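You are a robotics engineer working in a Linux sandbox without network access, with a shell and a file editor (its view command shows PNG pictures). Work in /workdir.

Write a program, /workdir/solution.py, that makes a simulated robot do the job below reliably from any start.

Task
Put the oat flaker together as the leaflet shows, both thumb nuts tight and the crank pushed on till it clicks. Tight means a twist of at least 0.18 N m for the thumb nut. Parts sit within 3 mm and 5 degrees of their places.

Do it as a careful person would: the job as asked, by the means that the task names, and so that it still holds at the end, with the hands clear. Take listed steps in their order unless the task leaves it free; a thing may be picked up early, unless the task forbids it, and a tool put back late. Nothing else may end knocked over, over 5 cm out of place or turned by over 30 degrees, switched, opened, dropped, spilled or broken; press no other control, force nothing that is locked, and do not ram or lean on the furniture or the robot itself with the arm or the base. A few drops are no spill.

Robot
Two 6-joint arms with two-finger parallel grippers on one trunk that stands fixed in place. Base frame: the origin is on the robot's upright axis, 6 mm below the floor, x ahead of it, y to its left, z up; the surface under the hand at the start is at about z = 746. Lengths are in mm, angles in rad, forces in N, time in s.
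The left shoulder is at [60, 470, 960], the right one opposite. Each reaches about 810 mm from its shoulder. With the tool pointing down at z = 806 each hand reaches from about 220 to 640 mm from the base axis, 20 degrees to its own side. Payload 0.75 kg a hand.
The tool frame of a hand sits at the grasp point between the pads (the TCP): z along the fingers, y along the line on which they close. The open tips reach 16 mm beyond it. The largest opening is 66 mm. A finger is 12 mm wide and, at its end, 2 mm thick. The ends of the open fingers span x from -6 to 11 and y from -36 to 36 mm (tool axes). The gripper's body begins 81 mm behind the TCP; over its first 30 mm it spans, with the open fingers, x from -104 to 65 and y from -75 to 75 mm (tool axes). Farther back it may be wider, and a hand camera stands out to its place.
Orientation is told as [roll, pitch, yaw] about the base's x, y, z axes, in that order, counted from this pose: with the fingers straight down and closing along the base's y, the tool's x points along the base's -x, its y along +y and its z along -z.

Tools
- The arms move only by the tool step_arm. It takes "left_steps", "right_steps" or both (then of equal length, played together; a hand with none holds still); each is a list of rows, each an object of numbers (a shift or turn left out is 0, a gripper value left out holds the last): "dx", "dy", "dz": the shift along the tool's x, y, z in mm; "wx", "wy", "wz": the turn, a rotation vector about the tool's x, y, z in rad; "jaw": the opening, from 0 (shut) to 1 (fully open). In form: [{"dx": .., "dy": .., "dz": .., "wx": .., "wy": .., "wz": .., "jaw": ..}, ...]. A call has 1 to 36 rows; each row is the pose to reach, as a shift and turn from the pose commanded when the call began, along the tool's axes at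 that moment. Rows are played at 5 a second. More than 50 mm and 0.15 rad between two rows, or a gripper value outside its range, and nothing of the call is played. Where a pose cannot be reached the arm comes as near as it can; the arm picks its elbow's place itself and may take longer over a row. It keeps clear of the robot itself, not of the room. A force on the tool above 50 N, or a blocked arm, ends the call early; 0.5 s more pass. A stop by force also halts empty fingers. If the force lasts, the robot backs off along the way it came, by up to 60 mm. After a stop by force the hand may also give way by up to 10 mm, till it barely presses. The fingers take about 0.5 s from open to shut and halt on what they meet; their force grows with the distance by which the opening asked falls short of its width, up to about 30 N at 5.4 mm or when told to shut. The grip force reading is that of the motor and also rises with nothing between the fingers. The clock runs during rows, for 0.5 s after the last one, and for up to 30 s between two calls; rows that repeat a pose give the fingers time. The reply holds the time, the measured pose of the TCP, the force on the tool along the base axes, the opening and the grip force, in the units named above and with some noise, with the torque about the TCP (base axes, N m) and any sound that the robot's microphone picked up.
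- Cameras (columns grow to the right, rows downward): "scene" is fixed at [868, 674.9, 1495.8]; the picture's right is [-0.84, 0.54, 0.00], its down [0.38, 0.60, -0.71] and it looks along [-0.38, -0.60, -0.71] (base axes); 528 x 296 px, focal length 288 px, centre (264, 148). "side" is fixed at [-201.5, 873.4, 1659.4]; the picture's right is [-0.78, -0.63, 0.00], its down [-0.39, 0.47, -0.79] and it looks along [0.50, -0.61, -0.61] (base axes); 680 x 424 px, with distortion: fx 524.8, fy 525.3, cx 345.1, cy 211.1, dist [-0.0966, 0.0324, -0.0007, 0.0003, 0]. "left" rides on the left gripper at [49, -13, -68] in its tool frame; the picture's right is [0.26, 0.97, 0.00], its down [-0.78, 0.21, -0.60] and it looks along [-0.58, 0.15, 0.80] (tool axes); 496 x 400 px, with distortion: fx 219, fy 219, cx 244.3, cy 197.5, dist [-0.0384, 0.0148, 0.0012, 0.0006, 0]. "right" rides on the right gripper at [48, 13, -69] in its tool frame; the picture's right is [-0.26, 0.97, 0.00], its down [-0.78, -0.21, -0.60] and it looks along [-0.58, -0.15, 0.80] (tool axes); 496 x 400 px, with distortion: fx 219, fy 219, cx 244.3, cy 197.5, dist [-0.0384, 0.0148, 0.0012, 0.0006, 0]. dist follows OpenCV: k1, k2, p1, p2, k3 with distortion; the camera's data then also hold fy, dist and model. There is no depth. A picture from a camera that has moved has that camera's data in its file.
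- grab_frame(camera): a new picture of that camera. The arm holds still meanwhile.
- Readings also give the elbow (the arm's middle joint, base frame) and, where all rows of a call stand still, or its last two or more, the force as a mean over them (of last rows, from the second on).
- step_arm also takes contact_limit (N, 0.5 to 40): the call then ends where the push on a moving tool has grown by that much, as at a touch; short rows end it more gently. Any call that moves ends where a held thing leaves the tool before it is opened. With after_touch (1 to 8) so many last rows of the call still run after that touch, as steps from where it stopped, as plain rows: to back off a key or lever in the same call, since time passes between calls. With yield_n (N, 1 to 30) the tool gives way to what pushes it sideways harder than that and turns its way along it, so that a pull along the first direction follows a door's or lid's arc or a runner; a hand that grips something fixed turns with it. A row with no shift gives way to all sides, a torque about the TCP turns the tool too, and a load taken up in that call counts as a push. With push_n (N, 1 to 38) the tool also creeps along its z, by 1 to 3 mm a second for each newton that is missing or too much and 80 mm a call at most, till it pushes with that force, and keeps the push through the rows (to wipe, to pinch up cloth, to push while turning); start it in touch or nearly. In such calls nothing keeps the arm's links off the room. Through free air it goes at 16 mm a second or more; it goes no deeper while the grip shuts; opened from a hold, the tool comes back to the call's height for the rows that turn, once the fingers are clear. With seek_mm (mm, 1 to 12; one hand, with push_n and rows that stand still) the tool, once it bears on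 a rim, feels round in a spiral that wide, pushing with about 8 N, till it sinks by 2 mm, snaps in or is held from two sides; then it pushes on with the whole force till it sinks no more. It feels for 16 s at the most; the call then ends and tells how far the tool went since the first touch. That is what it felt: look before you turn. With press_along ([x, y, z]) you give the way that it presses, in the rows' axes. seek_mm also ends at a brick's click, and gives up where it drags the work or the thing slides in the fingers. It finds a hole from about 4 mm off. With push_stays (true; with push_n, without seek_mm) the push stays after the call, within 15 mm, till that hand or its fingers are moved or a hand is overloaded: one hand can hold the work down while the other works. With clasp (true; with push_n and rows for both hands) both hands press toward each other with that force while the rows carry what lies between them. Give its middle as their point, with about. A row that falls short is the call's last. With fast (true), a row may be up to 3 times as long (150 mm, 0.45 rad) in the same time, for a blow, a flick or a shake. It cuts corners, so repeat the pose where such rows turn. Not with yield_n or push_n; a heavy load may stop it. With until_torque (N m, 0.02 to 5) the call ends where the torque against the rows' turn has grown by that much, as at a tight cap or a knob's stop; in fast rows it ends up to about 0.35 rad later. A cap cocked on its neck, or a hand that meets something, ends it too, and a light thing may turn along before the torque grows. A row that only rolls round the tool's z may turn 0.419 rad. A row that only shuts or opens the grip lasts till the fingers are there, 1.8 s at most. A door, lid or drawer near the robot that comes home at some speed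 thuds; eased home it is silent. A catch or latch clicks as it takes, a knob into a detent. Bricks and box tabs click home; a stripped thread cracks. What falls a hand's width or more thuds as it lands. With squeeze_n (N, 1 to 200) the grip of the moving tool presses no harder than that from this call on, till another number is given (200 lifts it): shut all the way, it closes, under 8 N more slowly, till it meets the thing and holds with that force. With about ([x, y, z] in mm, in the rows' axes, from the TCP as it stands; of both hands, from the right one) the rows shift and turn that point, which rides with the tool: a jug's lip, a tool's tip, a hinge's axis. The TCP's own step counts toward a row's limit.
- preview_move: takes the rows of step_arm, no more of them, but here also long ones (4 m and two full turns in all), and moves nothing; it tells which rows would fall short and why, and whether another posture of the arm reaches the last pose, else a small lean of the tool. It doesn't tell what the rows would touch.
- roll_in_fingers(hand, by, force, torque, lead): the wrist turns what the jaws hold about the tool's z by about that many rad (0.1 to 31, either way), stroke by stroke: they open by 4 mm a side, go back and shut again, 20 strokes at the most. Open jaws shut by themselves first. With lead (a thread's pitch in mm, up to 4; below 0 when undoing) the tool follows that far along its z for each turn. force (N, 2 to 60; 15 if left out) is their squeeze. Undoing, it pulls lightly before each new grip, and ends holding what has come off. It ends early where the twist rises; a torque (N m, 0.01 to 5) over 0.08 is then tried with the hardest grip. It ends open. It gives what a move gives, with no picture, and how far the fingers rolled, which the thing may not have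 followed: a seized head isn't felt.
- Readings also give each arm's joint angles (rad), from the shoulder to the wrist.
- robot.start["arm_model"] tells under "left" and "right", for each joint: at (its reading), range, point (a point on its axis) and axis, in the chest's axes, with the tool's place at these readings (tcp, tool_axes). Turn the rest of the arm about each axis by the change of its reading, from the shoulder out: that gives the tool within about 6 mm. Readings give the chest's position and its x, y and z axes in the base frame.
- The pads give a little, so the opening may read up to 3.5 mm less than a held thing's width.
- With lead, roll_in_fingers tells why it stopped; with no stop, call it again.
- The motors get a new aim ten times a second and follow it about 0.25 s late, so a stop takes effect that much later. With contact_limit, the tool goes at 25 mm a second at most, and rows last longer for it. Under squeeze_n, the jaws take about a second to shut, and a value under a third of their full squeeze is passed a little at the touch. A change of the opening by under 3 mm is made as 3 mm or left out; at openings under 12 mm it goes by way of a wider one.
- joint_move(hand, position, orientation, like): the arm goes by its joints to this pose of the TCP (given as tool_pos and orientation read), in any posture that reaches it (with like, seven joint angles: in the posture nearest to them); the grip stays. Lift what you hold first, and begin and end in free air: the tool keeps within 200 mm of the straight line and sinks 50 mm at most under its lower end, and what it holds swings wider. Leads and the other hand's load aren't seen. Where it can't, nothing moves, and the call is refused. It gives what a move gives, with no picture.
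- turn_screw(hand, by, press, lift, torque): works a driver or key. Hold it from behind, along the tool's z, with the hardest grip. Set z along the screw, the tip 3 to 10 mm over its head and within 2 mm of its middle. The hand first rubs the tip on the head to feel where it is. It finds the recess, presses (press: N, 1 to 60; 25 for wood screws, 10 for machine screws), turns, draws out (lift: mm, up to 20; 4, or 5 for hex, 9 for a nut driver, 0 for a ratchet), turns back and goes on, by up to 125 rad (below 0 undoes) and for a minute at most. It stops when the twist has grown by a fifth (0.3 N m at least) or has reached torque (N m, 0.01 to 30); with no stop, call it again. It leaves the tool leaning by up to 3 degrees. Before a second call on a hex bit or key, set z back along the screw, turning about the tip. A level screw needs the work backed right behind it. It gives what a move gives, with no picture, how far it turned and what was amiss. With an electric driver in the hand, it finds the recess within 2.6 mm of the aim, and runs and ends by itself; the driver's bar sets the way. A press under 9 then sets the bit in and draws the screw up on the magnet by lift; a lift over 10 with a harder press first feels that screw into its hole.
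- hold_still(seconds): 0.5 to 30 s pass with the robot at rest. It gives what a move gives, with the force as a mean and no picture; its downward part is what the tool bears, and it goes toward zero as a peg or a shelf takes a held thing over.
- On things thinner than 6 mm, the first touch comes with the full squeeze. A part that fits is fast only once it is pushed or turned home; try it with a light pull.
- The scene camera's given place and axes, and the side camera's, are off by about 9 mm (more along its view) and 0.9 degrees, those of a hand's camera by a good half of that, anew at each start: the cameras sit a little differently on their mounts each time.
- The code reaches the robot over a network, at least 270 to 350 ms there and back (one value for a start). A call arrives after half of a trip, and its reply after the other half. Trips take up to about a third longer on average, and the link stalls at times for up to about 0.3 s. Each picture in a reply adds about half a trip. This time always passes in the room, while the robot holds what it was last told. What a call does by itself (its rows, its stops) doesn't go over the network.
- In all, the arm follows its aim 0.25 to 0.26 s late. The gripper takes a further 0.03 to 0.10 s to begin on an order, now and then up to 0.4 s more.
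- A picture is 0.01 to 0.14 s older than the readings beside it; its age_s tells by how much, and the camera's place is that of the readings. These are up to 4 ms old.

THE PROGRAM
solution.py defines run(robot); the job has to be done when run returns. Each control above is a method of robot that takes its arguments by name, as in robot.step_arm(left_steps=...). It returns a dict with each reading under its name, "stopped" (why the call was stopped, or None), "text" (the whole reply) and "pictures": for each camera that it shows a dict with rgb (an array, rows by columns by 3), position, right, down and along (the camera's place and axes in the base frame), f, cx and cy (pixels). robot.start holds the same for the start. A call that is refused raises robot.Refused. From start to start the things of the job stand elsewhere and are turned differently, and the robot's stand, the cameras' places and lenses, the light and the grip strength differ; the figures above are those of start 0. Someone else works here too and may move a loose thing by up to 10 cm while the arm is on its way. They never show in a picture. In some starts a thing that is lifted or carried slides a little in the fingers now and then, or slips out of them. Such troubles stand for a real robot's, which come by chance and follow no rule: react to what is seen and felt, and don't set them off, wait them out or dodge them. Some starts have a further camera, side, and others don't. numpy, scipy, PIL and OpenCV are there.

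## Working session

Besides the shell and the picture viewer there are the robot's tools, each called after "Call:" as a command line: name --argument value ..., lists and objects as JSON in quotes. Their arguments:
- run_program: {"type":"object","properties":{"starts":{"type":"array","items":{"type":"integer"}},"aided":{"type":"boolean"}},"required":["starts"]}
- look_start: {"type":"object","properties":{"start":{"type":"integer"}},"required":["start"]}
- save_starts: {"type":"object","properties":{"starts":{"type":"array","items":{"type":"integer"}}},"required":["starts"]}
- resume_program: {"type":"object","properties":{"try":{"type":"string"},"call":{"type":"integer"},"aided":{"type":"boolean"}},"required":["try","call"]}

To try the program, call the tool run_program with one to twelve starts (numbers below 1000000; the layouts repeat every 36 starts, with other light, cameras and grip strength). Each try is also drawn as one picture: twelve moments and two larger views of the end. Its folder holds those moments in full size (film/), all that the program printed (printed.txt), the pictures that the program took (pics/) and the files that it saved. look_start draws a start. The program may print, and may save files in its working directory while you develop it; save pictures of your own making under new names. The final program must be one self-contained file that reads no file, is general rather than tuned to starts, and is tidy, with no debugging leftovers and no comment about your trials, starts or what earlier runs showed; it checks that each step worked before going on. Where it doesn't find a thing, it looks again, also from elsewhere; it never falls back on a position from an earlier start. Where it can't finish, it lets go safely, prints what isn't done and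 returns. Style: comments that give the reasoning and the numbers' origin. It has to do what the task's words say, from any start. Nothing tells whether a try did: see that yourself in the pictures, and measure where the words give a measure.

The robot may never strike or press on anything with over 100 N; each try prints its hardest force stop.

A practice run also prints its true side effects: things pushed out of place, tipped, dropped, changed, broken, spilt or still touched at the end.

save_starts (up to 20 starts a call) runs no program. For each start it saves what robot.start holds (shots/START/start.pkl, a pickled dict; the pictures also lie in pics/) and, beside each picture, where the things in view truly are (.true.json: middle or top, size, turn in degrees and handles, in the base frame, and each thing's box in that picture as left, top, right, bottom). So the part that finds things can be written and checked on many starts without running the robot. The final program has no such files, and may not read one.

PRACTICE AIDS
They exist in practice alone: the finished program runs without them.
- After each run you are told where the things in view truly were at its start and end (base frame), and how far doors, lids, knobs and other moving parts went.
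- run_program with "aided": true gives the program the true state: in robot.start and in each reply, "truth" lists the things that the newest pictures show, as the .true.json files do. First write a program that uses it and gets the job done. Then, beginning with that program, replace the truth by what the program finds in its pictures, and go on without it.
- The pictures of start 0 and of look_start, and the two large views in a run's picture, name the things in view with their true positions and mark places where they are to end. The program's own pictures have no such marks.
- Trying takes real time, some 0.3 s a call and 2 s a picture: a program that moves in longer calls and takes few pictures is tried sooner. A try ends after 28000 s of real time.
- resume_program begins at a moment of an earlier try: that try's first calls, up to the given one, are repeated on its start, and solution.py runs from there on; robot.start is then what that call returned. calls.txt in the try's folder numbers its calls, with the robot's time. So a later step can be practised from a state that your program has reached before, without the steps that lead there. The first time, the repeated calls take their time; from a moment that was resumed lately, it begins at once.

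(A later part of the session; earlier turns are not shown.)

```bash
cd /workdir && cat src/z_run.py src/j_scout.py
```

```text
# ---------------------------------------------------------------- the job

# Besides the troubles that are foreseen, a wild picture or reading may upset the arithmetic.
SETBACKS = Trouble, ArithmeticError, ValueError, IndexError, cv2.error


class Job:
    ATTEMPTS = 9  # for each step; a part may have to be set down and taken anew up to three times

    def __init__(self, robot):
        self.belief = Belief()
        self.room = Room(self.belief)
        self.arms = {}
        for hand in HANDS:
            self.arms[hand] = Arm(robot, self.belief, self.room, hand, self.arms)
        self.scout = Scout(self.belief, self.room, self.arms)
        self.fitter, self.steps, self.doubts = Fitter(self.scout), leaflet(), []
        self.arms["left"].note(robot.start)
        for hand, arm in self.arms.items():
            arm.aim = self.belief.q[hand].copy()

    def prepare(self):
        scout = self.scout
        for hand, arm in self.arms.items():
            arm.jump(joints_for(hand, PARKED[hand]))
        self.persist(scout.find_base)
        for hand in ("right", "left"):
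            self.persist(scout.calibrate, self.arms[hand])
            self.persist(scout.survey, hand, [kind for kind in KIT if KIT[kind][0] == hand])

    @staticmethod
    def persist(look, *arguments):
        for _ in range(2):
            with contextlib.suppress(*SETBACKS):
                return look(*arguments)
        return look(*arguments)

    def fetch(self, step):
        """Takes a part of the step's kind one leg on: to its seat, or to a spot from which it can be taken better."""
        scout, fitter = self.scout, self.fitter
        bodies = [body for body in scout.loose if body.kind == step.kind]
        bodies = [body for body in bodies if step.near(scout, body.T)] or bodies
        self.room.make_way([])
        legs = [Planner(scout, body).first_leg(step) for body in bodies]
        if not any(legs):
            self.room.make_way(bodies)
            legs = [Planner(scout, body, bold=True).first_leg(step) for body in bodies]
        if not any(legs):
            # they may have been seen wrongly
            for body in bodies:
                scout.forget(body)
            raise NoWay(f"no grip takes a {step.kind} to its place" if legs else f"no {step.kind} is to be seen")
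        leg = min(filter(None, legs), key=lambda leg: leg.cost)
        arm = fitter.take(leg)
        planner = Planner(scout, leg.body)
        seat = planner.best_pose([planner.seat(step)] * (leg.spot is None))
        if seat is None:
            fitter.set_down(arm, leg.spot)
            return arm
        guide = Guide(fitter, arm, step, seat)
        if step.kind == "crank":
            Press(guide).run()
        else:
            fitter.insert(guide)
        fitter.let_go(arm)
        return arm

    def attempt(self, step):
        scout, fitter = self.scout, self.fitter
        arm = min(self.arms.values(), key=lambda a: np.linalg.norm(gap(a.tool, scout.base.T)[:3]))
        if scout.strayed:
            self.arms[OTHER[arm.hand]].park()
            scout.find_flaker(arm)
        if scout.lost_at is not None or not step.body and not any(body.kind == step.kind for body in scout.loose):
            scout.find_again()
        if not step.body:
            arm = self.fetch(step)
        if step.body and step.kind == "nut":
            fitter.verify(arm, step, max(0, THREAD - step.turns))
            spanner = Spanner(fitter, step)
            tight, arm = spanner.run(), spanner.arm
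            LOG('TWIST', tight, step.turns, spanner.arm.hand, spanner.tilt / DEG, len(spanner.axes))
            self.doubts += [f"the {step.name} wasn't felt to get tight"] * (not tight)
        if step.body:
            fitter.verify(arm, step)
            step.done = True

    def recover(self, step):
        """Gets both hands empty and clear, the idle one first, and notes a part that has fallen."""
        for arm in sorted(self.arms.values(), key=lambda a: bool(a.load)):
            for _ in range(3):
                with contextlib.suppress(*SETBACKS):
                    self.fitter.clear(arm, step)
                    break
            # what fell over its guide may have dropped in, so that is looked for there first
            if arm.dropped and arm.dropped is not step.body:
                self.scout.forget(arm.dropped)
            arm.dropped = None
        step.turns *= bool(step.body)

    def work(self):
        """Each part goes on top of the last, so the work ends at a step that can't be done."""
        for step in self.steps:
            for _ in range(self.ATTEMPTS):
                try:
                    if not step.done and not any(arm.load for arm in self.arms.values()):
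                        self.attempt(step)
                except SETBACKS:
                    LOG('TROUBLE', __import__('sys').exc_info()[1])
                    self.recover(step)
            if not step.done:
                return

    def finish(self):
        for arm in self.arms.values():
            with contextlib.suppress(*SETBACKS):
                if arm.load:
                    self.fitter.put_by(arm)
            with contextlib.suppress(*SETBACKS):
                arm.park()
        undone = [step.name for step in self.steps if not step.done]
        print("Not fitted: " + ", ".join(undone) if undone else "The oat flaker is together", *self.doubts, sep="; ")


def run(robot):
    job = Job(robot)
    try:
        job.prepare()
        job.work()
    except SETBACKS as trouble:
        print(trouble)
    job.finish()


# ---------------------------------------------------------------- seeing the work

# On which side of the base each kind of part is laid out, and how many there are.
KIT = {"side": ("left", 2), "plate": ("left", 1), "cup": ("left", 1), "clamp": ("left", 2), "block": ("left", 2),
       "nut": ("left", 2), "brush": ("left", 1), "lid": ("right", 1), "hopper": ("right", 1),
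       "long roller": ("right", 1), "short roller": ("right", 1), "crank": ("right", 1)}


def girth(corners, tool):
    """The width of the convex hull of these corners between the fingers, at the height of the pads."""
    across, up = corners @ tool[:3, 1], corners[:, 2] - carry(tool, PAD)[2]
    up -= np.clip(0, up.min() + 2, up.max() - 2)
    share = up[up > 0, None] / (up[up > 0, None] - up[up <= 0])
    return np.ptp(across[up > 0, None] * (1 - share) + across[up <= 0] * share)


class Scout:
    """Finds the base, the trays and the parts, and keeps the belief about them fresh."""

    def __init__(self, belief, room, arms):
        self.belief, self.room, self.arms = belief, room, arms
        self.base, self.seated = None, dict.fromkeys(HANDS, 0)
        self.lost_at, self.strayed = None, False  # where something was last missed, and whether the base was

    def of_kind(self, *kinds):
        return [body for body in self.belief.bodies if body.kind in kinds]

    @property
    def trays(self):
        return self.of_kind("left tray", "right tray")

    @property
    def flaker(self):
        return [self.base] + [body for body in self.belief.bodies if body.fitted]

    @property
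    def loose(self):
        return [body for body in self.of_kind(*KIT) if not body.fitted and not body.hand]

    def lacks(self, kind):
        return len(self.of_kind(kind)) < KIT[kind][1]

    def on_base(self, point):
        return carry(self.base.T, np.multiply(point, self.belief.size))

    def floor_under(self, points):
        """The height of the table, a tray's floor or the base under each point."""
        size, height = self.belief.size, np.zeros(len(points))
        for body, half, high in [(tray, TRAY, TRAY_FLOOR) for tray in self.trays] + [(self.base, BASE, BASE_HIGH)]:
            height[(np.abs(carry(inv(body.T), points)[:, :2]) < half * size).all(1)] = high
        return self.base.T[2, 3] + (height - BASE_HIGH) * size

    def straddle(self, tools, openings):
        """How low the fingertips reach, under 18 mm above the table, where they have a tray's edge between them."""
        middles = tools[:, :3, 3] + TIP_NEAR[2] * tools[:, :3, 2]
        floors = [self.floor_under(middles + np.c_[sign * openings / 2] * tools[:, :3, 1]) for sign in (1, 0, -1)]
        return (np.ptp(floors, axis=0) > 1) * np.maximum(self.room.table + 18 - middles[:, 2], 0)

    def check_seat(self, arm, pic):
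        """The open fingers in the picture tell how the camera sits on the hand."""
        belief, hand = self.belief, arm.hand
        if self.seated[hand] < 3 and arm.width > 65.5:
            M, H = belief.sight(hand, arm.tool, belief.tool_rows(hand), sized=False)
            P = H @ belief.P @ H.T
            # the black fingers have inner edges too, which might be taken for their outline
            rough = Match(pic.silhouette(), open_fingers(), M, 1.0, P + belief.FLOOR / 4, tries=8)
            match = Match(pic, open_fingers(), rough.T, 1.0, P / 400 + belief.FLOOR / 4)
            if match.share > .65 and rough.surprise < 5:
                belief.accept(match, M, H, 1.0)
                self.seated[hand] += 1

    def refresh(self, arm, pic, body, *extras):
        """Takes in a body if the picture shows it where it is expected or, clearly better, within a further doubt.

        Gives True if so, False if it is plainly not there, and None if the picture can't tell.
        """
        usual, first = LOOKS[body.kind][2], self.belief.match(arm.hand, pic, body)

        def worth(match):
            fair = match.share > .7 * usual and match.length > (45 if match.seen > .2 else 450) and match.surprise < 5
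            return match.all_round * min(1, 1.2 * match.length / max(first.length, 1)) if fair else -1

        best, doubt = first, np.zeros(6)
        for extra in extras if body.hand or first.seen > .4 or first.length > 450 else ():
            if worth(best) < .9 * usual:
                match = self.belief.match(arm.hand, pic, body, extra, tries=8)
                if worth(match) > worth(best) + .12:
                    best, doubt = match, extra
        if worth(best) >= 0:
            self.belief.loosen(body, doubt)
            self.belief.take(arm.hand, body, best)
            return True
        least = .5 if first.seen > .6 and first.length > 60 else .15 if first.seen > .4 and first.length > 150 else 0
        return False if first.all_round < least * usual else None

    def track_flaker(self, arm, pic, body):
        """The flaker stands loose, so where a large part of it isn't as expected, the whole may have slid."""
        slid = (7, 7, .1, .001, .001, .07)
        match = self.belief.match(arm.hand, pic, body, slid, tries=8)
        if match.share > .55 and match.all_round > .45 and match.seen > .35 and match.length > 250 and match.surprise < 5:
            self.belief.jolt(self.flaker, slid)
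            self.belief.take(arm.hand, body, match)
            return True
        return False

    def find_flaker(self, arm):
        """Seeks the base from above, up to 140 mm from where it was."""
        start = self.base.T
        for turn, tilt in ((0, 20), (-.7, 25), (.5, 10), (-.3, 40)):
            for view in self.outlook(arm, self.base.T[:3, 3], 380, turn, tilt, bare=True):
                rough = view.guesses("base", np.eye(4), spots_about(start, (140, 140), 7),
                                     yaw_of(start) + np.arange(-54, 55, 6) * DEG, np.ones_like(view.colour["warm"]))
                for T in distinct(self.base.shape, rough, 8) + [start]:
                    motion = T @ inv(self.base.T)
                    for body in self.flaker:
                        body.T = motion @ body.T
                    if self.track_flaker(arm, view.pic, self.base):
                        self.strayed = False
                        return
        raise Trouble("the base is not to be seen")

    def glance(self, arm):
        """A picture, with the camera's place checked against the flaker's large parts."""
        pic, marks = arm.look(), [body for body in self.flaker if body.kind in ("base", "side", "plate")]
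        self.check_seat(arm, pic)
        seen = [self.refresh(arm, pic, body) for body in marks]
        if not any([there or self.track_flaker(arm, pic, body) for body, there in zip(marks, seen)]):
            matches = [self.belief.match(arm.hand, pic, body) for body in marks]
            length, found = sum(m.length for m in matches), sum(m.length * m.share for m in matches)
            self.strayed |= seen[0] is False or length > 500 and found < .22 * length
        return pic

    def review(self, arm, pic):
        """Checks the loose things near the camera, which may have been shoved or turned; forgets those that are gone."""
        eye = self.belief.camera(arm.hand)[:3, 3]
        for body in sorted(self.trays + self.loose, key=lambda b: -b.shape.radius):
            if np.linalg.norm(body.T[:3, 3] - eye) < 300 + body.shape.radius:
                if self.refresh(arm, pic, body, (8, 8, 2, .01, .01, .04), (5, 5, 3, .05, .05, .25)) is False:
                    self.forget(body)

    def confirm(self):
        if self.lost_at is not None or self.strayed:
            raise Trouble("things are not where they were")

    def forget(self, body):
        self.lost_at = self.belief.where(body)[:3, 3]
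        self.belief.bodies.remove(body)

    def find_base(self):
        arm, belief = self.arms["right"], self.belief
        for x, y in ((370, -85), (300, -130), (340, -20), (400, -200), (450, -150), (300, -60)):
            arm.travel(pose((x, y, 1070), leaning(.3, 20 * DEG)))
            pic = arm.look()
            self.check_seat(arm, pic)
            view = View(belief, "right", pic)
            # the table is at about 746, give or take the robot's stand and the uncorrected arm
            rough = view.guesses("base", np.eye(4), spots_about(pose((490, -60, 760)), (200, 240), 8),
                                 np.arange(-24, 25, 6) * DEG, view.unexplained())
            P = np.diag(np.square((12, 12, 20, .05, .05, .06)))
            matches = [view.match(SHAPES["base"], T, P) for T in distinct(SHAPES["base"], rough, 6)]
            for match in sorted(matches, key=lambda m: -m.share):
                if match.share > .5 and match.seen > .6 and view.paint("base", match) > .6:
                    T = view.camera @ match.T
                    self.base = belief.add(Body("base", level(T[:3, 3], yaw_of(T))), (40, 40, 30, .0005, .0005, .15))
                    belief.take("right", self.base, match)
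                    self.room.frame = self.base.T
                    return
        raise Trouble("the base is not to be seen")

    def calibrate(self, arm):
        """Views of the base from several sides tell the joints' zero errors apart from the base's place."""
        self.arms[OTHER[arm.hand]].park()
        inward, good, self.room.unseen = -SIDE[arm.hand], 0, 170
        for turn, tilt, roll in ((0, 25, 0), (.7, 5, 0), (-.8, 35, 0), (-.2, 55, 1.3), (.3, 45, -1), (-.4, 15, .5),
                                 (0, 40, 0), (.5, 25, 0)):
            arm.view(self.on_base((0, 0, 40)), 215, turn * inward, tilt * DEG, roll * inward)
            pic = arm.look()
            self.check_seat(arm, pic)
            match = self.belief.match(arm.hand, pic, self.base, tries=4 if good > 1 else 12)
            if match.share > .52 and match.seen > .5:
                self.belief.take(arm.hand, self.base, match)
                self.room.frame = self.base.T
                good += 1
            if good >= 5:
                return
        if good < 3:
            raise Trouble(f"the {arm.hand} camera can't make out the base")

    def green_oblong(self, views, side):
        """The tray's pose on that side of the base that covers most green and least bare table, and how much."""
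        step, half = 5, 90
        centre = self.room.frame @ pose((60, side * 500, -BASE_HIGH))
        spots = spots_about(centre, (step * half,) * 2, step) + TRAY_FLOOR * Z
        votes, voters = np.zeros(len(spots)), np.full(len(spots), 1e-3)
        for view in views:
            points = carry(view.back, spots)
            shown = view.shows(points, view.robot)
            votes += shown * view.lookup(view.colour["green"] - .7 * view.colour["pale"], points)
            voters += shown
        plan, best = (votes / voters).reshape(2 * half + 1, -1).astype(np.float32), (-np.inf, None)
        box = tuple(round(length * self.belief.size / step) for length in 2 * TRAY[::-1])
        for degrees in range(-88, 90, 2):
            askew = cv2.warpAffine(plan, cv2.getRotationMatrix2D((half, half), -degrees, 1), plan.shape)
            _, most, _, (v, u) = cv2.minMaxLoc(cv2.blur(askew, box, borderType=cv2.BORDER_CONSTANT))
            if most > best[0]:
                best = most, centre @ level(0 * Z, degrees * DEG) @ pose(step * np.array([u - half, v - half, 0]))
        return best

    def seek_tray(self, views, hand):
        """Takes in that side's tray if the views bear it out; gives where it most likely is."""
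        kind = hand + " tray"
        if self.of_kind(kind):
            return self.of_kind(kind)[0].T
        cover, T = self.green_oblong(views, SIDE[hand])
        sighting = Sighting(kind, T, (6, 6, 1.5, .004, .004, .03), views)
        if cover > .3 and sighting.merit > .55:
            self.belief.add(Body(kind, sighting.T), (2, 2, 1, .003, .003, .008))
        return T if cover > .15 else self.room.frame @ pose((-30, SIDE[hand] * 320, -BASE_HIGH))

    def seek(self, views, kind, fallen):
        """Finds as many parts of a kind as are missing, on the table and the trays; gives the doubtful ones."""
        # small parts may stand aslant on a tray's rim
        shape, lean = SHAPES[kind], .2 if kind in ("nut", "cup") else .1 if fallen else .05
        spread, hunches = (4, 4, 3, lean, lean, .15), []
        for view in views[::-1]:
            if not self.lacks(kind):
                break
            if (kind, fallen) not in view.leads:
                under = level(view.camera[:3, 3] + 100 * view.camera[:3, 2])
                spots = spots_about(under, (340, 340), 4 if shape.radius < 40 else 6)
                # the cradles hold the rollers 4 mm above the floor
                spots[:, 2] = self.floor_under(spots) + 4 * ("roller" in kind)
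                reach = np.min([np.linalg.norm(spots - SHOULDER[hand], axis=1) for hand in HANDS], 0)
                spots = spots[(carry(inv(self.room.frame), spots)[:, 0] > -240) & (reach < 810)]
                free = view.unexplained([self.base] * fallen)
                rough = [guess for rest, yaws in rests(kind, self.belief.size, fallen)
                         for guess in view.guesses(kind, rest, spots, yaws, free)]
                view.leads[kind, fallen] = [T for T in distinct(shape, rough, 8 if fallen else 5)
                                            if Sighting(kind, T, spread, [view]).merit > .3]
            order = sorted(views, key=lambda other: other is not view)
            sightings = [Sighting(kind, T, spread, order) for T in view.leads[kind, fallen]]
            # some parts look much the same upside down, which is far less likely
            for best in sorted(sightings, key=lambda s: -s.merit - .15 * upright(kind, s.T)):
                if best.merit > .4 and self.lacks(kind) and self.room.free(shape, best.T, self.trays) > -3:
                    if best.merit > .72:
                        self.admit(best, order)
                    else:
                        hunches.append(best)
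        return hunches

    def admit(self, sighting, views):
        """Pictures tell a small part's tilt poorly, so it counts as lying flat unless it plainly leans, as on a rim."""
        kind, middle = sighting.kind, carry(sighting.T, SHAPES[sighting.kind].middle)
        beyond = [(np.abs(carry(inv(tray.T), middle)[:2]) - TRAY * self.belief.size).max() for tray in self.trays]
        by_rim = any(abs(distance + 3) < SHAPES[kind].radius + 6 for distance in beyond)
        flat = Sighting(kind, levelled(kind, sighting.T), (4, 4, 3, .01, .01, .1), views)
        if flat.merit > sighting.merit - (.12 if by_rim else .3):
            self.reconsider(self.belief.add(Body(kind, flat.T), (3, 3, 2, .015, .015, .05)), views)
        else:
            self.belief.add(Body(kind, sighting.T), (3, 3, 2, .12, .12, .05))

    def reconsider(self, body, views, tool=None, width=0.0):
        """Says whether the views, and the width that was felt with the tool there, show a part to lie on another face."""
        if body.kind not in TWINS:
            return False
        kind, size, (height, turns) = body.kind, self.belief.size, TWINS[body.kind]
        twins = [body.T @ tipped(np.eye(4), height * size * Z, turn * DEG * X) for turn in turns]
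        twins = [body.T] + [T for T in twins if np.linalg.norm(gap(levelled(kind, T), T)[3:]) < .5]
        sightings = [Sighting(kind, T, (2, 2, 2, .03, .03, .05), views, [body]) for T in twins]
        # a part that is gripped askew seems wider than it is, but none seems narrower
        excess = [0 if tool is None else width - girth(carry(T, body.shape.hull * size), tool) for T in twins]
        felt = np.interp(excess, (-1.6, -.8, .6, 1.2), (.3, 1.25, 1.25, 1))
        best = np.argmax([max(s.proof + 50, 10) * fit * (1 + .1 * upright(kind, s.T) + .03 * (s is sightings[0]))
                          for s, fit in zip(sightings, felt)])
        LOG('TWINS', kind, best, [int(s.proof) for s in sightings], felt)
        if best:
            body.T = sightings[best].T
            self.belief.open(body, (3, 3, 2, .015, .015, .15))
        return best > 0

    def outlook(self, arm, point, distance, turn, tilt, bare=False):
        """A view of the point from above all that is not yet found, in a list; none if there is no way.

        Unless it is `bare`, what is known is checked in it.
        """
        self.room.unseen = 50 + max([SHAPES[kind].high[2] for kind in filter(self.lacks, KIT)] + [210 * bare])
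        try:
            arm.view(point, distance, yaw_of(self.room.frame) - arm.heading(point) + SIDE[arm.hand] * turn, tilt * DEG)
        except NoWay:
            return []
        finally:
            self.room.unseen = 0
        pic = arm.look() if bare else self.glance(arm)
        if not bare:
            self.review(arm, pic)
        return [View(self.belief, arm.hand, pic)]

    def survey(self, hand, kinds, near=None):
        """Looks about a point, or that side's tray, till no part of these kinds is missing.

        Gives the doubtful sightings that were looked at closely, each with those views.
        """
        arm, views, inspected = self.arms[hand], [], []
        self.arms[OTHER[hand]].park()
        outlooks = [(-100, -70, -.3, 0), (-100, 100, .2, 0), (80, 100, .4, 10), (80, -70, -.4, 10), (-10, 10, .9, 25),
                    (-10, 10, -.8, 25), (-170, 10, 0, -10), (170, 10, 0, 15), (-20, -170, -.6, 5), (-20, 200, .6, 5)]
        if near is not None:
            outlooks = [(0, 0, -.4, 5), (0, 0, .6, 15)] + outlooks
        for i, (ahead, out, turn, tilt) in enumerate(outlooks):
            tray = self.seek_tray(views if i >= 4 else [], hand)
            point = (tray[:3, 3] if near is None else near) + self.room.frame[:3, :3] @ [ahead, SIDE[hand] * out, 0]
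            views = views[-5:] + self.outlook(arm, point, 300, turn, tilt)
            if i >= 3:
                self.seek_tray(views, hand)
            if i < 1 or i < 6 and not self.of_kind(hand + " tray"):
                continue
            fallen = near is not None or i >= 7
            hunches = [hunch for kind in kinds for hunch in self.seek(views, kind, fallen)]
            for hunch in sorted(hunches, key=lambda h: -h.merit):
                point = hunch.T[:3, 3]
                if (self.lacks(hunch.kind) and self.room.free(SHAPES[hunch.kind], hunch.T, self.trays) > -3
                        and len(inspected) < i + 2 and all(math.dist(point, h.T[:3, 3]) > 25 for h, _ in inspected)):
                    close = self.outlook(arm, point, 190, -.5, 5) + self.outlook(arm, point, 190, .5, 15)
                    inspected.append((hunch, close))
                    for kind in kinds:
                        self.seek(close, kind, fallen)
            if not any(map(self.lacks, kinds)):
                break
        return inspected

    def find_again(self):
        """Seeks what is missing: first where something was lost, then about the trays and the base."""
        places = [(KIT[kind][0], None) for kind in filter(self.lacks, KIT)][:1]
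        if self.lost_at is not None and len(self.trays) == 2:
            places.insert(0, ("left" if self.lost_at[1] > 0 else "right", np.r_[self.lost_at[:2], self.room.table]))
        places += [(hand, self.on_base(-BASE_HIGH * Z)) for hand in HANDS] + [(hand, None) for hand in HANDS]
        aslant = []
        for hand, near in places:
            if any(map(self.lacks, KIT)):
                inspected = self.survey(hand, list(filter(self.lacks, KIT)), near)
                aslant += [hunch.aslant(views) for hunch, views in inspected if self.lacks(hunch.kind)]
        # what lies flat nowhere may have come down on a holder or another part
        for best in sorted(aslant, key=lambda s: -s.merit):
            if best.merit > .72 and self.lacks(best.kind) and self.room.free(SHAPES[best.kind], best.T, self.trays) > -3:
                self.belief.add(Body(best.kind, best.T), (3, 3, 2, .08, .08, .05))
        self.lost_at = None

    def watch(self, arm, body):
        """Takes an idle arm's camera to where it best sees a part on the flaker, from its own side or the front."""
        T, size, camera = self.belief.where(body), self.belief.size, self.belief.camera(arm.hand)
        covers = [(shape, inv(camera @ U), scale) for shape, U, scale, _ in self.belief.covers(arm.hand, [body])]
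        # what matters is the end of the part that goes in first
        points = body.shape.filling[np.argsort(np.linalg.norm(body.shape.filling, axis=1))[:40]]
        points = carry(T, points * size)

        def toll(place):
            hidden = [shape.hides(carry(back, place[:3, 3]) / scale, carry(back, points) / scale)
                      for shape, back, scale in covers]
            return 5 * np.any(hidden, 0).mean()

        turn = yaw_of(self.base.T) - SIDE[arm.hand] * 65 * DEG - arm.heading(T[:3, 3])
        with contextlib.suppress(NoWay):
            arm.view(.8 * T[:3, 3] + .2 * self.base.T[:3, 3], 170 + body.shape.radius, turn, 45 * DEG, toll=toll)
```

```bash
cd /workdir && cat src/h_room.py src/i_arm.py
```

```text
# ---------------------------------------------------------------- keeping clear

# Seen from the flaker's base, which stands square to the table: the table top, the wall some
# 590 mm to the right, and the leaflet, whose foot is 150 to 200 mm behind and which leans back.
LEAFLET = 158
FURNITURE = (Shape().box((-900, 900), (-900, 1200), (-200, -BASE_HIGH))
             .box((-900, 900), (-900, -555), (-200, 900))
             .solid([(x, y, z) for y in (-305, 280) for x, z in ((LEAFLET, -24), (265, 270), (500, 270), (500, -24))])
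             .done(500))
PARKED = {hand: pose((340, 376 * SIDE[hand], 1070), FINGERS_DOWN) for hand in HANDS}
LIMB = 38.0  # the radius of forearm and elbow
HAND_POINTS = np.r_[PALM.bones[::5], [(0, sign * y, z) for sign in (1, -1) for y, z in ((36, 16), (49, -16), (60, -40))]]


def apart(a, poses, size, b, T, other_size, cap):
    """How far shape a, in each of the poses, stays from shape b at T; at most `cap`."""
    result = np.full(len(poses), float(cap))
    near = (np.linalg.norm(carry(poses, a.middle[None] * size)[:, 0] - carry(T, b.middle * other_size), axis=1)
            < a.radius * size + b.radius * other_size + cap)
    if near.any():
        within = inv(T) @ poses[near]
        result[near] = b.nearest(carry(within, a.bones * size) / other_size, cap)
        if b not in (FURNITURE, DECK):
            result[near] = np.minimum(result[near], a.nearest(carry(inv(within), b.bones * other_size) / size, cap))
    return result


def forearm(hand, tools):
    """Points from the wrist to the elbow, for each tool pose."""
    q = joints_for(hand, tools)
    out = UPPER_ARM[0] * np.cos(q[:, 1]) + UPPER_ARM[2] * np.sin(q[:, 1])
    up = UPPER_ARM[2] * np.cos(q[:, 1]) - UPPER_ARM[0] * np.sin(q[:, 1])
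    elbow = SHOULDER[hand] + np.c_[out * np.cos(q[:, 0]), out * np.sin(q[:, 0]), up]
    wrist = tools[:, :3, 3] - HAND * tools[:, :3, 2]
    return wrist[:, None] + np.linspace(0, 1, 9)[:, None] * (elbow - wrist)[:, None]


def strain(hand, tools, slack=False):
    """How awkward each tool pose is for that arm: 0 is easy, and infinity out of the question."""
    q = joints_for(hand, tools)
    room = np.minimum(q - LOWEST, HIGHEST - q)
    # At 0.2 rad the elbow is straight and at 0 the wrist is; near there small moves take large turns.
    # An upper arm that leans back puts the elbow out toward the wall.
    least = np.stack([q[..., 2] - .46, q[..., 4] - .17, room[..., 3:].min(-1) - .1, q[..., 1] + .4,
                      2 * room[..., 1] - .13], -1)
    cost = (np.clip(1 - least / [.45, .35, .3, .3, .3], 0, None) ** 2 * [2, 1.5, 1, 1, 1]).sum(-1) + .1 * q[..., 3] ** 2
    return np.where((least > -.06 * slack).all(-1), cost, np.inf)


class Room:
    """Tells how much room a hand and its load have."""

    def __init__(self, belief):
        self.belief = belief
        self.frame = None  # where the base stood at first
        self.behind = 0.0  # how much further back than the least the leaflet is taken to stand
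        self.unseen = 170.0  # while parts are sought, all up to this height over the table counts as taken
        self.barred = []  # the hands and tool poses to which no way was found
        self.shyness = 5.0  # how far the robot keeps the hand, as it reads it, from its own deck

    @property
    def table(self):
        return self.frame[2, 3] - BASE_HIGH * self.belief.size

    @staticmethod
    def hand_shapes(opening):
        """Each with its pose in the tool frame and a margin: the palm's shape is known less well."""
        return [(FINGER, finger_pose(sign, opening), 0) for sign in (1, -1)] + [(PALM, np.eye(4), 4)]

    def things(self, but=()):
        """Each thing that stands in the room, as shape, pose and size."""
        found = [(b.shape, b.T, self.belief.size) for b in self.belief.bodies if b not in but and not b.hand]
        if self.frame is not None:
            found.append((FURNITURE, self.frame @ pose((self.behind, 0, BASE_HIGH * (1 - self.belief.size))), 1))
        return found + [(DECK, np.eye(4), 1)]

    def make_way(self, bodies):
        """Where these parts lie, the leaflet can't be."""
        backs = [carry(inv(self.frame) @ body.T, body.shape.hull)[:, 0].max() for body in bodies]
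        self.behind = max([0] + [back + 25 - LEAFLET for back in backs])

    def beside(self, tools, opening, things, cap):
        """The least gap between the gripper and these things, for each tool pose."""
        return np.min([np.full(len(tools), float(cap))] + [
            apart(shape, tools @ T, 1, *thing, cap + margin) - margin
            for shape, T, margin in self.hand_shapes(opening) for thing in things], 0)

    def leeway(self, hand, tools, opening):
        """Above 0 for each true tool pose that the robot, going by its readings, will take to be clear of itself."""
        deck, result, q = self.things()[-1:], np.full(len(tools), 99.0), joints_for(hand, tools)
        near = (self.beside(tools, opening, deck, 60) < 60) & np.isfinite(q).all(1)
        if near.any():
            read = np.array([tool_at(hand, true - self.belief.error(hand, true)) for true in q[near]])
            result[near] = 3 * (self.beside(read, opening, deck, 60) - self.shyness)
        return result

    def clearance(self, hand, tools, opening, load=None, but=(), cap=20, alone=False):
        """The least gap about the whole arm and its load, for each tool pose; alone: with the other arm parked."""
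        belief, tools, things = self.belief, np.reshape(tools, (-1, 4, 4)), self.things(but)
        there = PARKED[OTHER[hand]] if alone else belief.tool(OTHER[hand])
        # the other hand's place is less sure than that of the things, and it sways
        neighbours = [(shape, there @ T, 1) for shape, T, _ in self.hand_shapes(belief.jaws[OTHER[hand]])]
        gaps = [self.beside(tools, opening, things, cap), self.beside(tools, opening, neighbours, cap + 12) - 12]
        if load:
            gaps += [apart(load.shape, tools @ load.T, belief.size, *thing, cap) for thing in things + neighbours]
        own, others = forearm(hand, tools), forearm(OTHER[hand], there[None])[0]
        hands = carry(tools, HAND_POINTS)
        for a, b, thick in ((own, others, 2 * LIMB), (hands, others, LIMB), (own, carry(there, HAND_POINTS), LIMB)):
            gaps.append(np.linalg.norm(a[:, :, None] - b, axis=-1).min((1, 2)) - thick - 25)
        gaps += [shape.nearest(carry(inv(T), own) / size, LIMB + cap) - LIMB for shape, T, size in things]
        gaps.append(self.leeway(hand, tools, opening))
        if self.unseen and self.frame is not None:
            gaps.append(hands[..., 2].min(1) - self.table - self.unseen)
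        return np.nan_to_num(np.min(gaps, 0), nan=-99)

    def free(self, shape, T, but=(), cap=20):
        """The gap about a part at T, lifted a little off what it stands on."""
        return min(apart(shape, shifted(T, 3 * Z)[None], self.belief.size, *thing, cap)[0]
                   for thing in self.things(but) if thing[0] is not FURNITURE)


# ---------------------------------------------------------------- moving and looking

class Arm:
    """One arm with its camera.  It is told true poses and works out what to command.

    Rows count from the commanded pose, so that is tracked in `aim`, as joint angles.  A joint
    rests off its aim by its sag under weight, and trails it by its friction, which grows with
    the load; both are made up for, and what is left is learnt for each way of turning.
    """

    SAG = np.array([0, 2.85, 3.3, 8, 5, 0]) / 1000  # rad for each N m
    DRAG = np.array([4.2, 3, 1.5, 3.5, 2, 8]) / 1000
    DRAG_PER_TORQUE = np.array([0, 1.5, 2.2, 5, 5, 0]) / 1000
    TRUST = np.array([.5, .6, .5, .2, .2, .15])  # the wrist's joints stop at random within 4 mrad
    YIELD = 1 / np.array([60, 265, 227, 78, 150, 10.4])  # rad for each N m: how far a blocked joint's aim must lead
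    LIGHT, FULL = 12, 200  # N of squeeze; the latter stands for no limit

    def __init__(self, robot, belief, room, hand, arms):
        self.robot, self.belief, self.room, self.hand, self.arms = robot, belief, room, hand, arms
        self.aim, self.sure, self.learnt = None, False, np.zeros((2, 6))
        self.prop = np.zeros(6)  # what the robot adds to the command after a stop, so that the arm sags no further
        self.opening = 66.0  # as asked for; the belief has it as read
        self.hold = 0.0  # the opening as read when the load was taken
        self.squeeze = self.squeeze_told = self.FULL
        self.dropped, self.heard, self.mounts = None, "", []

    @property
    def tool(self):
        return self.belief.tool(self.hand)

    @property
    def load(self):
        return self.belief.held(self.hand)

    @property
    def width(self):
        return self.belief.jaws[self.hand]

    @property
    def joints(self):
        q = self.belief.q[self.hand]
        return q + self.belief.error(self.hand, q)

    def note(self, reply):
        """The tool's pose is read more finely than the joints are, so their angles are worked out from it."""
        for hand, sign in zip(HANDS, (-1, 1)):
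            rough = np.delete(reply[hand + "_joint angles"], 2) * [sign, 1, 1, sign, 1, sign]
            R = Rotation.from_euler("xyz", reply[hand + "_orientation"]).as_matrix() @ FINGERS_DOWN
            q = joints_for(hand, pose(reply[hand + "_tool_pos"], R))
            self.belief.moved(hand, q if np.abs(q - rough).max() < .02 else rough)
            self.belief.jaws[hand] = reply[hand + "_gripper_width"]
        self.heard += "".join(line for line in reply["text"].splitlines() if line.startswith("heard"))
        return reply

    def jump(self, q):
        """Goes to these joint readings with a joint move, after which the commanded pose is known exactly."""
        T, sign = tool_at(self.hand, q), -1 if self.hand == "left" else 1
        with contextlib.suppress(self.robot.Refused):
            self.note(self.robot.joint_move(
                hand=self.hand, like=np.insert(q * [sign, 1, 1, sign, 1, sign], 2, 0).tolist(), position=T[:3, 3].tolist(),
                orientation=Rotation.from_matrix(T[:3, :3] @ FINGERS_DOWN).as_euler("xyz").tolist()))
            self.aim, self.sure, self.prop = q.copy(), True, np.zeros(6)

    def aims_for(self, path):
        """The aims that take the joints along a path of true angles, and the way each turns last."""
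        hand, before, aims = self.hand, self.belief.q[self.hand], []
        for i, true in enumerate(path):
            q = true - self.belief.error(hand, true)
            torque = self.belief.torques(hand, true)
            drag = self.DRAG + self.DRAG_PER_TORQUE * np.abs(torque)
            low, high = -self.SAG * torque - drag + self.learnt[0], -self.SAG * torque + drag + self.learnt[1]
            if i == 0:
                way = np.clip(2 * (self.aim - before - low) / np.maximum(high - low, .002) - 1, -1, 1)
            way = np.clip(way + (q - before) / .0015, -1, 1)
            aims.append(q + low + (high - low) * (way + 1) / 2)
            before = q
        return aims, way

    def lead(self, force):
        """What to add to the aims for the tool to press with that force."""
        return self.YIELD * (force @ jacobian(self.hand, self.joints)[:3]) / 1000

    def rows(self, aims):
        back = inv(tool_at(self.hand, self.aim - self.prop))
        steps = [gap(back @ tool_at(self.hand, q - self.prop), np.eye(4)).tolist() for q in aims]
        return [dict(zip(("dx", "dy", "dz", "wx", "wy", "wz"), step), jaw=self.opening / 66) for step in steps]

    def play(self, moves, **options):
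        """One call of the robot; `moves` has the aims for this arm, or for both."""
        rows = {arm.hand + "_steps": arm.rows(aims) for arm, aims in moves.items()}
        if self.squeeze != self.squeeze_told:
            options["squeeze_n"] = self.squeeze
        try:
            reply = self.note(self.robot.step_arm(**rows, **options))
            self.squeeze_told = self.squeeze
        except self.robot.Refused as refusal:
            raise NoWay(f"the {self.hand} arm's move was refused: {refusal}") from refusal
        stopped = reply["stopped"] or "out of reach" * ("out of reach" in reply["text"])
        self.room.shyness += 5 * ("robot's body" in reply["text"])
        for arm in self.arms.values():
            arm.aim, q = moves.get(arm, [arm.aim])[-1], self.belief.q[arm.hand]
            # a stop sets the commanded pose to the measured one, that of the idle arm too
            if reply["stopped"] or stopped and arm in moves:
                arm.aim, arm.sure = q - self.SAG * self.belief.torques(arm.hand, q), False
            if reply["stopped"]:
                arm.prop = arm.aim - q
        if self.load and ("left the tool" in stopped or self.width < min(2, self.hold - 3)):
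            self.lose()
        if stopped:
            raise Stopped(f"the {self.hand} arm stopped: {stopped}")
        return reply

    def lose(self):
        self.dropped = self.load
        self.belief.release(self.dropped, (3, 3, 3, .1, .1, .1))
        raise Trouble(f"the {self.dropped.kind} has left the fingers")

    def send(self, aims):
        """Plays aims as rows; steps that are too long for a row are split."""
        split, before = [], self.aim
        for aim in aims:
            step = gap(tool_at(self.hand, aim), tool_at(self.hand, before))
            parts = max(1, math.ceil(np.linalg.norm(step[:3]) / 47), math.ceil(np.linalg.norm(step[3:]) / .14))
            split += [before + (aim - before) * (i + 1) / parts for i in range(parts)]
            before = aim
        return [self.play({self: split[first:first + 36]}) for first in range(0, len(split), 36)][-1]

    def follow(self, path, speed, free=True, rest=0, wait=0):
        """Goes along true joint angles at about `speed` mm a row, after `wait` still rows and before `rest` more."""
        path = np.array([self.joints] + list(path))
        tools = [tool_at(self.hand, q) for q in path]
        steps = np.array([gap(b, a) for a, b in zip(tools, tools[1:])])
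        rows = np.maximum.reduce([np.linalg.norm(steps[:, :3], axis=1) / speed,
                                  np.linalg.norm(steps[:, 3:], axis=1) / np.minimum(.13, speed / 150),
                                  np.abs(np.diff(path, axis=0)).max(1) / .2]) + 1e-6
        along = np.r_[0, np.cumsum(rows)]
        count = math.ceil(along[-1] + min(2, along[-1]))
        pace = np.minimum(np.minimum(np.arange(count) + 1, count - np.arange(count)) / 3, 1)
        marks = np.cumsum(pace) / pace.sum() * along[-1]
        aims, way = self.aims_for(np.stack([np.interp(marks, along, column) for column in path.T], 1))
        reply = self.send([self.aim] * wait + aims + aims[-1:] * rest)
        if free and not self.sure:
            self.aim = self.aim + np.clip(self.joints - path[-1], -.05, .05) * .8
        elif free:
            # joint errors that cancel at the tool, as shoulder's and elbow's do at full length, aren't friction's
            J = jacobian(self.hand, self.joints) * np.c_[[1, 1, 1, 200, 200, 200]] / 80
            miss = np.linalg.solve(J.T @ J + np.eye(6), J.T @ J @ (path[-1] - self.joints))
            miss *= self.TRUST * .008 / np.maximum(np.abs(miss), max(.008, *np.abs(miss[1:3])))
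            self.learnt = np.clip(self.learnt + miss * np.array([way < -.9, way > .9]), -.02, .02)
        return reply

    def path_through(self, poses, giving=False):
        """Joint angles for poses that lie close together, or None where the arm can't follow them.

        If `giving`, the wrist stays at its limits where the poses would take it beyond.
        """
        path, low, high = joints_for(self.hand, poses), LOWEST + [0, 0, .33, .02, 0, .02], HIGHEST - .02
        if giving:
            path[1:, 3:] = np.clip(np.unwrap(path, axis=0), low + .02, high - .02)[1:, 3:]
        fine = (path[1:] > low).all() and (path[1:] < high).all()
        return path if fine and np.abs(np.diff(path, axis=0)).max(initial=0) < .5 else None

    def slide(self, T, speed=12, free=True, rest=0):
        """Goes straight to a true pose."""
        d = gap(T, self.tool)
        count = 2 + int(np.linalg.norm(d[:3]) / 12 + np.linalg.norm(d[3:]) / .08)
        # with a nearly straight wrist the joints turn fast, which takes finer steps
        for steps in (count, 8 * count):
            path = self.path_through([nudge(self.tool, d * t) for t in np.linspace(0, 1, steps)])
            if path is not None:
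                return self.follow(path[1:], speed, free, rest)
        raise NoWay(f"the {self.hand} arm can't go straight there")

    def approach(self, T, tolerance, across=0 * Z):
        """Slides to a pose in free air, and again while it is further off than that, the way `across` aside."""
        learnt, misses, end = self.learnt, [], self.load.T if self.load else np.eye(4)
        for _ in range(3):
            self.slide(T, 6, rest=1)
            miss = gap(T @ end, self.tool @ end)[:3]
            misses.append(miss - .7 * (miss @ across) * across)
            if np.linalg.norm(misses[-1]) < tolerance:
                return
        # if it came no nearer, it is touching something, and there was nothing to learn
        if misses[-1] @ misses[0] > .7 * misses[0] @ misses[0]:
            self.learnt = learnt

    def withdraw(self):
        """Takes the empty hand back and up from what it has been at, as far as the arm allows."""
        for back in (withdrawn(self.tool, 55), self.tool @ pose(-45 * Z), withdrawn(self.tool, 25)):
            with contextlib.suppress(NoWay):
                return self.slide(back, 6, free=False)
        raise NoWay(f"the {self.hand} hand can't draw back")

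    def ascent(self, T, height):
        """The way up from T, drawn in toward the shoulder where the arm would be too near its full length."""
        poses, wrist = [], T[:3, 3] - HAND * T[:3, 2] - SHOULDER[self.hand]
        for h in np.linspace(0, height, 2 + int(height / 12)):
            level_reach = math.sqrt(max(max(600 ** 2, wrist @ wrist) - (wrist[2] + h) ** 2, 1))
            poses.append(shifted(T, h * Z - unit(wrist * [1, 1, 0]) * max(0, np.hypot(*wrist[:2]) - level_reach)))
        return self.path_through(poses, giving=True)

    def gaps(self, path, cap=20):
        opening = max(self.width, self.opening)
        return self.room.clearance(self.hand, [tool_at(self.hand, q) for q in path], opening, self.load, cap=cap)

    def arches(self, T):
        """Ways up, across and down to T, the lower first; then the same after a step back from the other arm."""
        # things may have been moved since they were seen, so an empty hand crosses above them all
        far = self.room.frame is not None and not self.load and np.linalg.norm(gap(T, self.tool)[:2]) > 80
        least = self.room.table + 175 if far else -np.inf
        for aside in (0 * X, SIDE[self.hand] * 90 * Y - 20 * X, -70 * self.tool[:3, 2], SIDE[self.hand] * 60 * Y - 70 * X):
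            start = shifted(self.tool, aside)
            higher = max(start[2, 3], T[2, 3])
            back = self.path_through([shifted(self.tool, t * aside) for t in np.linspace(0, 1, 1 + 6 * aside.any())])
            for lift, top in [(0, least), (30, least)] + [(30, max(higher + h, least)) for h in (0, 40, 90, 150, 220)]:
                up, down = (self.ascent(E, max(lift, top - E[2, 3])) for E in (start, T))
                if back is not None and up is not None and down is not None:
                    count = 2 + int(np.abs((up[-1] - down[-1]) * [650, 600, 500, 200, 220, 120]).sum() / 25)
                    yield np.r_[back[1:], up[1:], np.linspace(up[-1], down[-1], count)[1:-1], down[::-1]]

    def route(self, T, needed):
        """The first way to T that keeps 20 mm clear, or else the clearest; and its gaps.  A narrow one only if needed."""
        ends, ways, narrow = self.gaps([self.joints, joints_for(self.hand, T)]), [], []
        for path in self.arches(T):
            # near its ends the way need be no clearer than the ends are
            places, gaps = np.array([tool_at(self.hand, q)[:3, 3] for q in path]), self.gaps(path)
            away = np.linalg.norm(places[:, None] - [self.tool[:3, 3], T[:3, 3]], axis=2)
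            spare = (gaps - np.minimum((ends - 1 + .15 * away).min(1), 20)).min()
            if spare >= 0:
                return path, gaps
            if (gaps > np.minimum((np.minimum(ends, 3) - 1.5 + .02 * away).min(1), 6)).all():
                ways.append((spare, path, gaps))
            elif needed and gaps.min() > min(ends.min(), 3) - 1.5:
                narrow.append((np.minimum(gaps - 6, 0).sum(), path, gaps))
            if len(ways) == 7:
                break
        if not (ways := ways or narrow):
            self.room.barred += [(self.hand, T)] * needed
            raise NoWay(f"the {self.hand} arm finds no clear way")
        return max(ways, key=lambda way: way[0])[1:]

    def anchor(self):
        """Makes sure of the commanded pose again, if there is room for that."""
        if not self.sure and self.gaps([self.joints], 30)[0] >= 30:
            self.jump(self.aim)

    def travel(self, T, needed=True):
        """The arm trails its aim and so cuts corners; it goes the slower the less room there is."""
        self.anchor()
        path, gaps = self.route(T, needed)
        self.follow(path, np.interp(gaps, (3, 20), (6, 28 if self.load else 42)), rest=1)
        self.anchor()

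    def grip(self, opening):
        """Sets the opening and waits for the fingers."""
        self.opening = float(np.clip(opening, 0, 66))
        self.send([self.aim] * 3)

    def look(self):
        pic = Picture(self.robot.grab_frame(camera=self.hand)["pictures"][self.hand])
        # The picture's own pose tells how the arm has settled since the last reading.  It is reckoned
        # with a mount that may be 2 mm off the usual one, which is told by what mostly lies between the two.
        self.mounts.append(gap(inv(tool_at(self.hand, self.belief.q[self.hand])) @ pic.told, MOUNT[self.hand]))
        q = joints_for(self.hand, pic.told @ inv(nudge(MOUNT[self.hand], np.median(self.mounts, 0))))
        if np.abs(q - self.belief.q[self.hand]).max() < .02:
            self.belief.moved(self.hand, q)
        return pic

    def facing(self, point, R, distance, above=25 * DEG):
        """The tool pose with axes R whose camera has the point `above` its axis, clear of the fingers."""
        ray = MOUNT[self.hand][:3, :3] @ [0, -math.sin(above), math.cos(above)]
        return pose(point - R @ (MOUNT[self.hand][:3, 3] + distance * ray), R)

    def heading(self, point):
        return math.atan2(*(point - SHOULDER[self.hand])[1::-1])

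    def view(self, point, distance, turn=0.0, tilt=0.0, roll=0.0, toll=None):
        """Goes where the camera sees the point, as nearly as may be from the side and distance asked.

        `toll` gives a further cost for each place of the camera.
        """
        options, self.opening = [], self.opening if self.load else 66.0
        for swing, lean, far in itertools.product((0, -.3, .3, -.6, .6, -1, 1), np.arange(-20, 101, 15) * DEG,
                                                  (1, 1.15, 1.35, 1.6, 2, 2.5)):
            T = self.facing(point, leaning(self.heading(point) + turn + swing, lean, roll), distance * far)
            options.append((abs(swing) + 1.5 * abs(lean - tilt) + 3 * (far - 1), T))
        costs, tools = (np.array(column) for column in zip(*options))
        costs += .5 * strain(self.hand, tools)
        if toll:
            costs[np.isfinite(costs)] += [toll(T @ MOUNT[self.hand]) for T in tools[np.isfinite(costs)]]
        for i in np.argsort(costs)[:100]:
            if np.isfinite(costs[i]) and self.gaps([joints_for(self.hand, tools[i])], 25)[0] >= 25:
                with contextlib.suppress(NoWay):
                    return self.travel(tools[i], needed=False)
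        raise NoWay(f"the {self.hand} camera finds no place to look from")

    def park(self):
        if np.linalg.norm(gap(self.tool, PARKED[self.hand])[:3]) > 50:
            self.travel(PARKED[self.hand])
```

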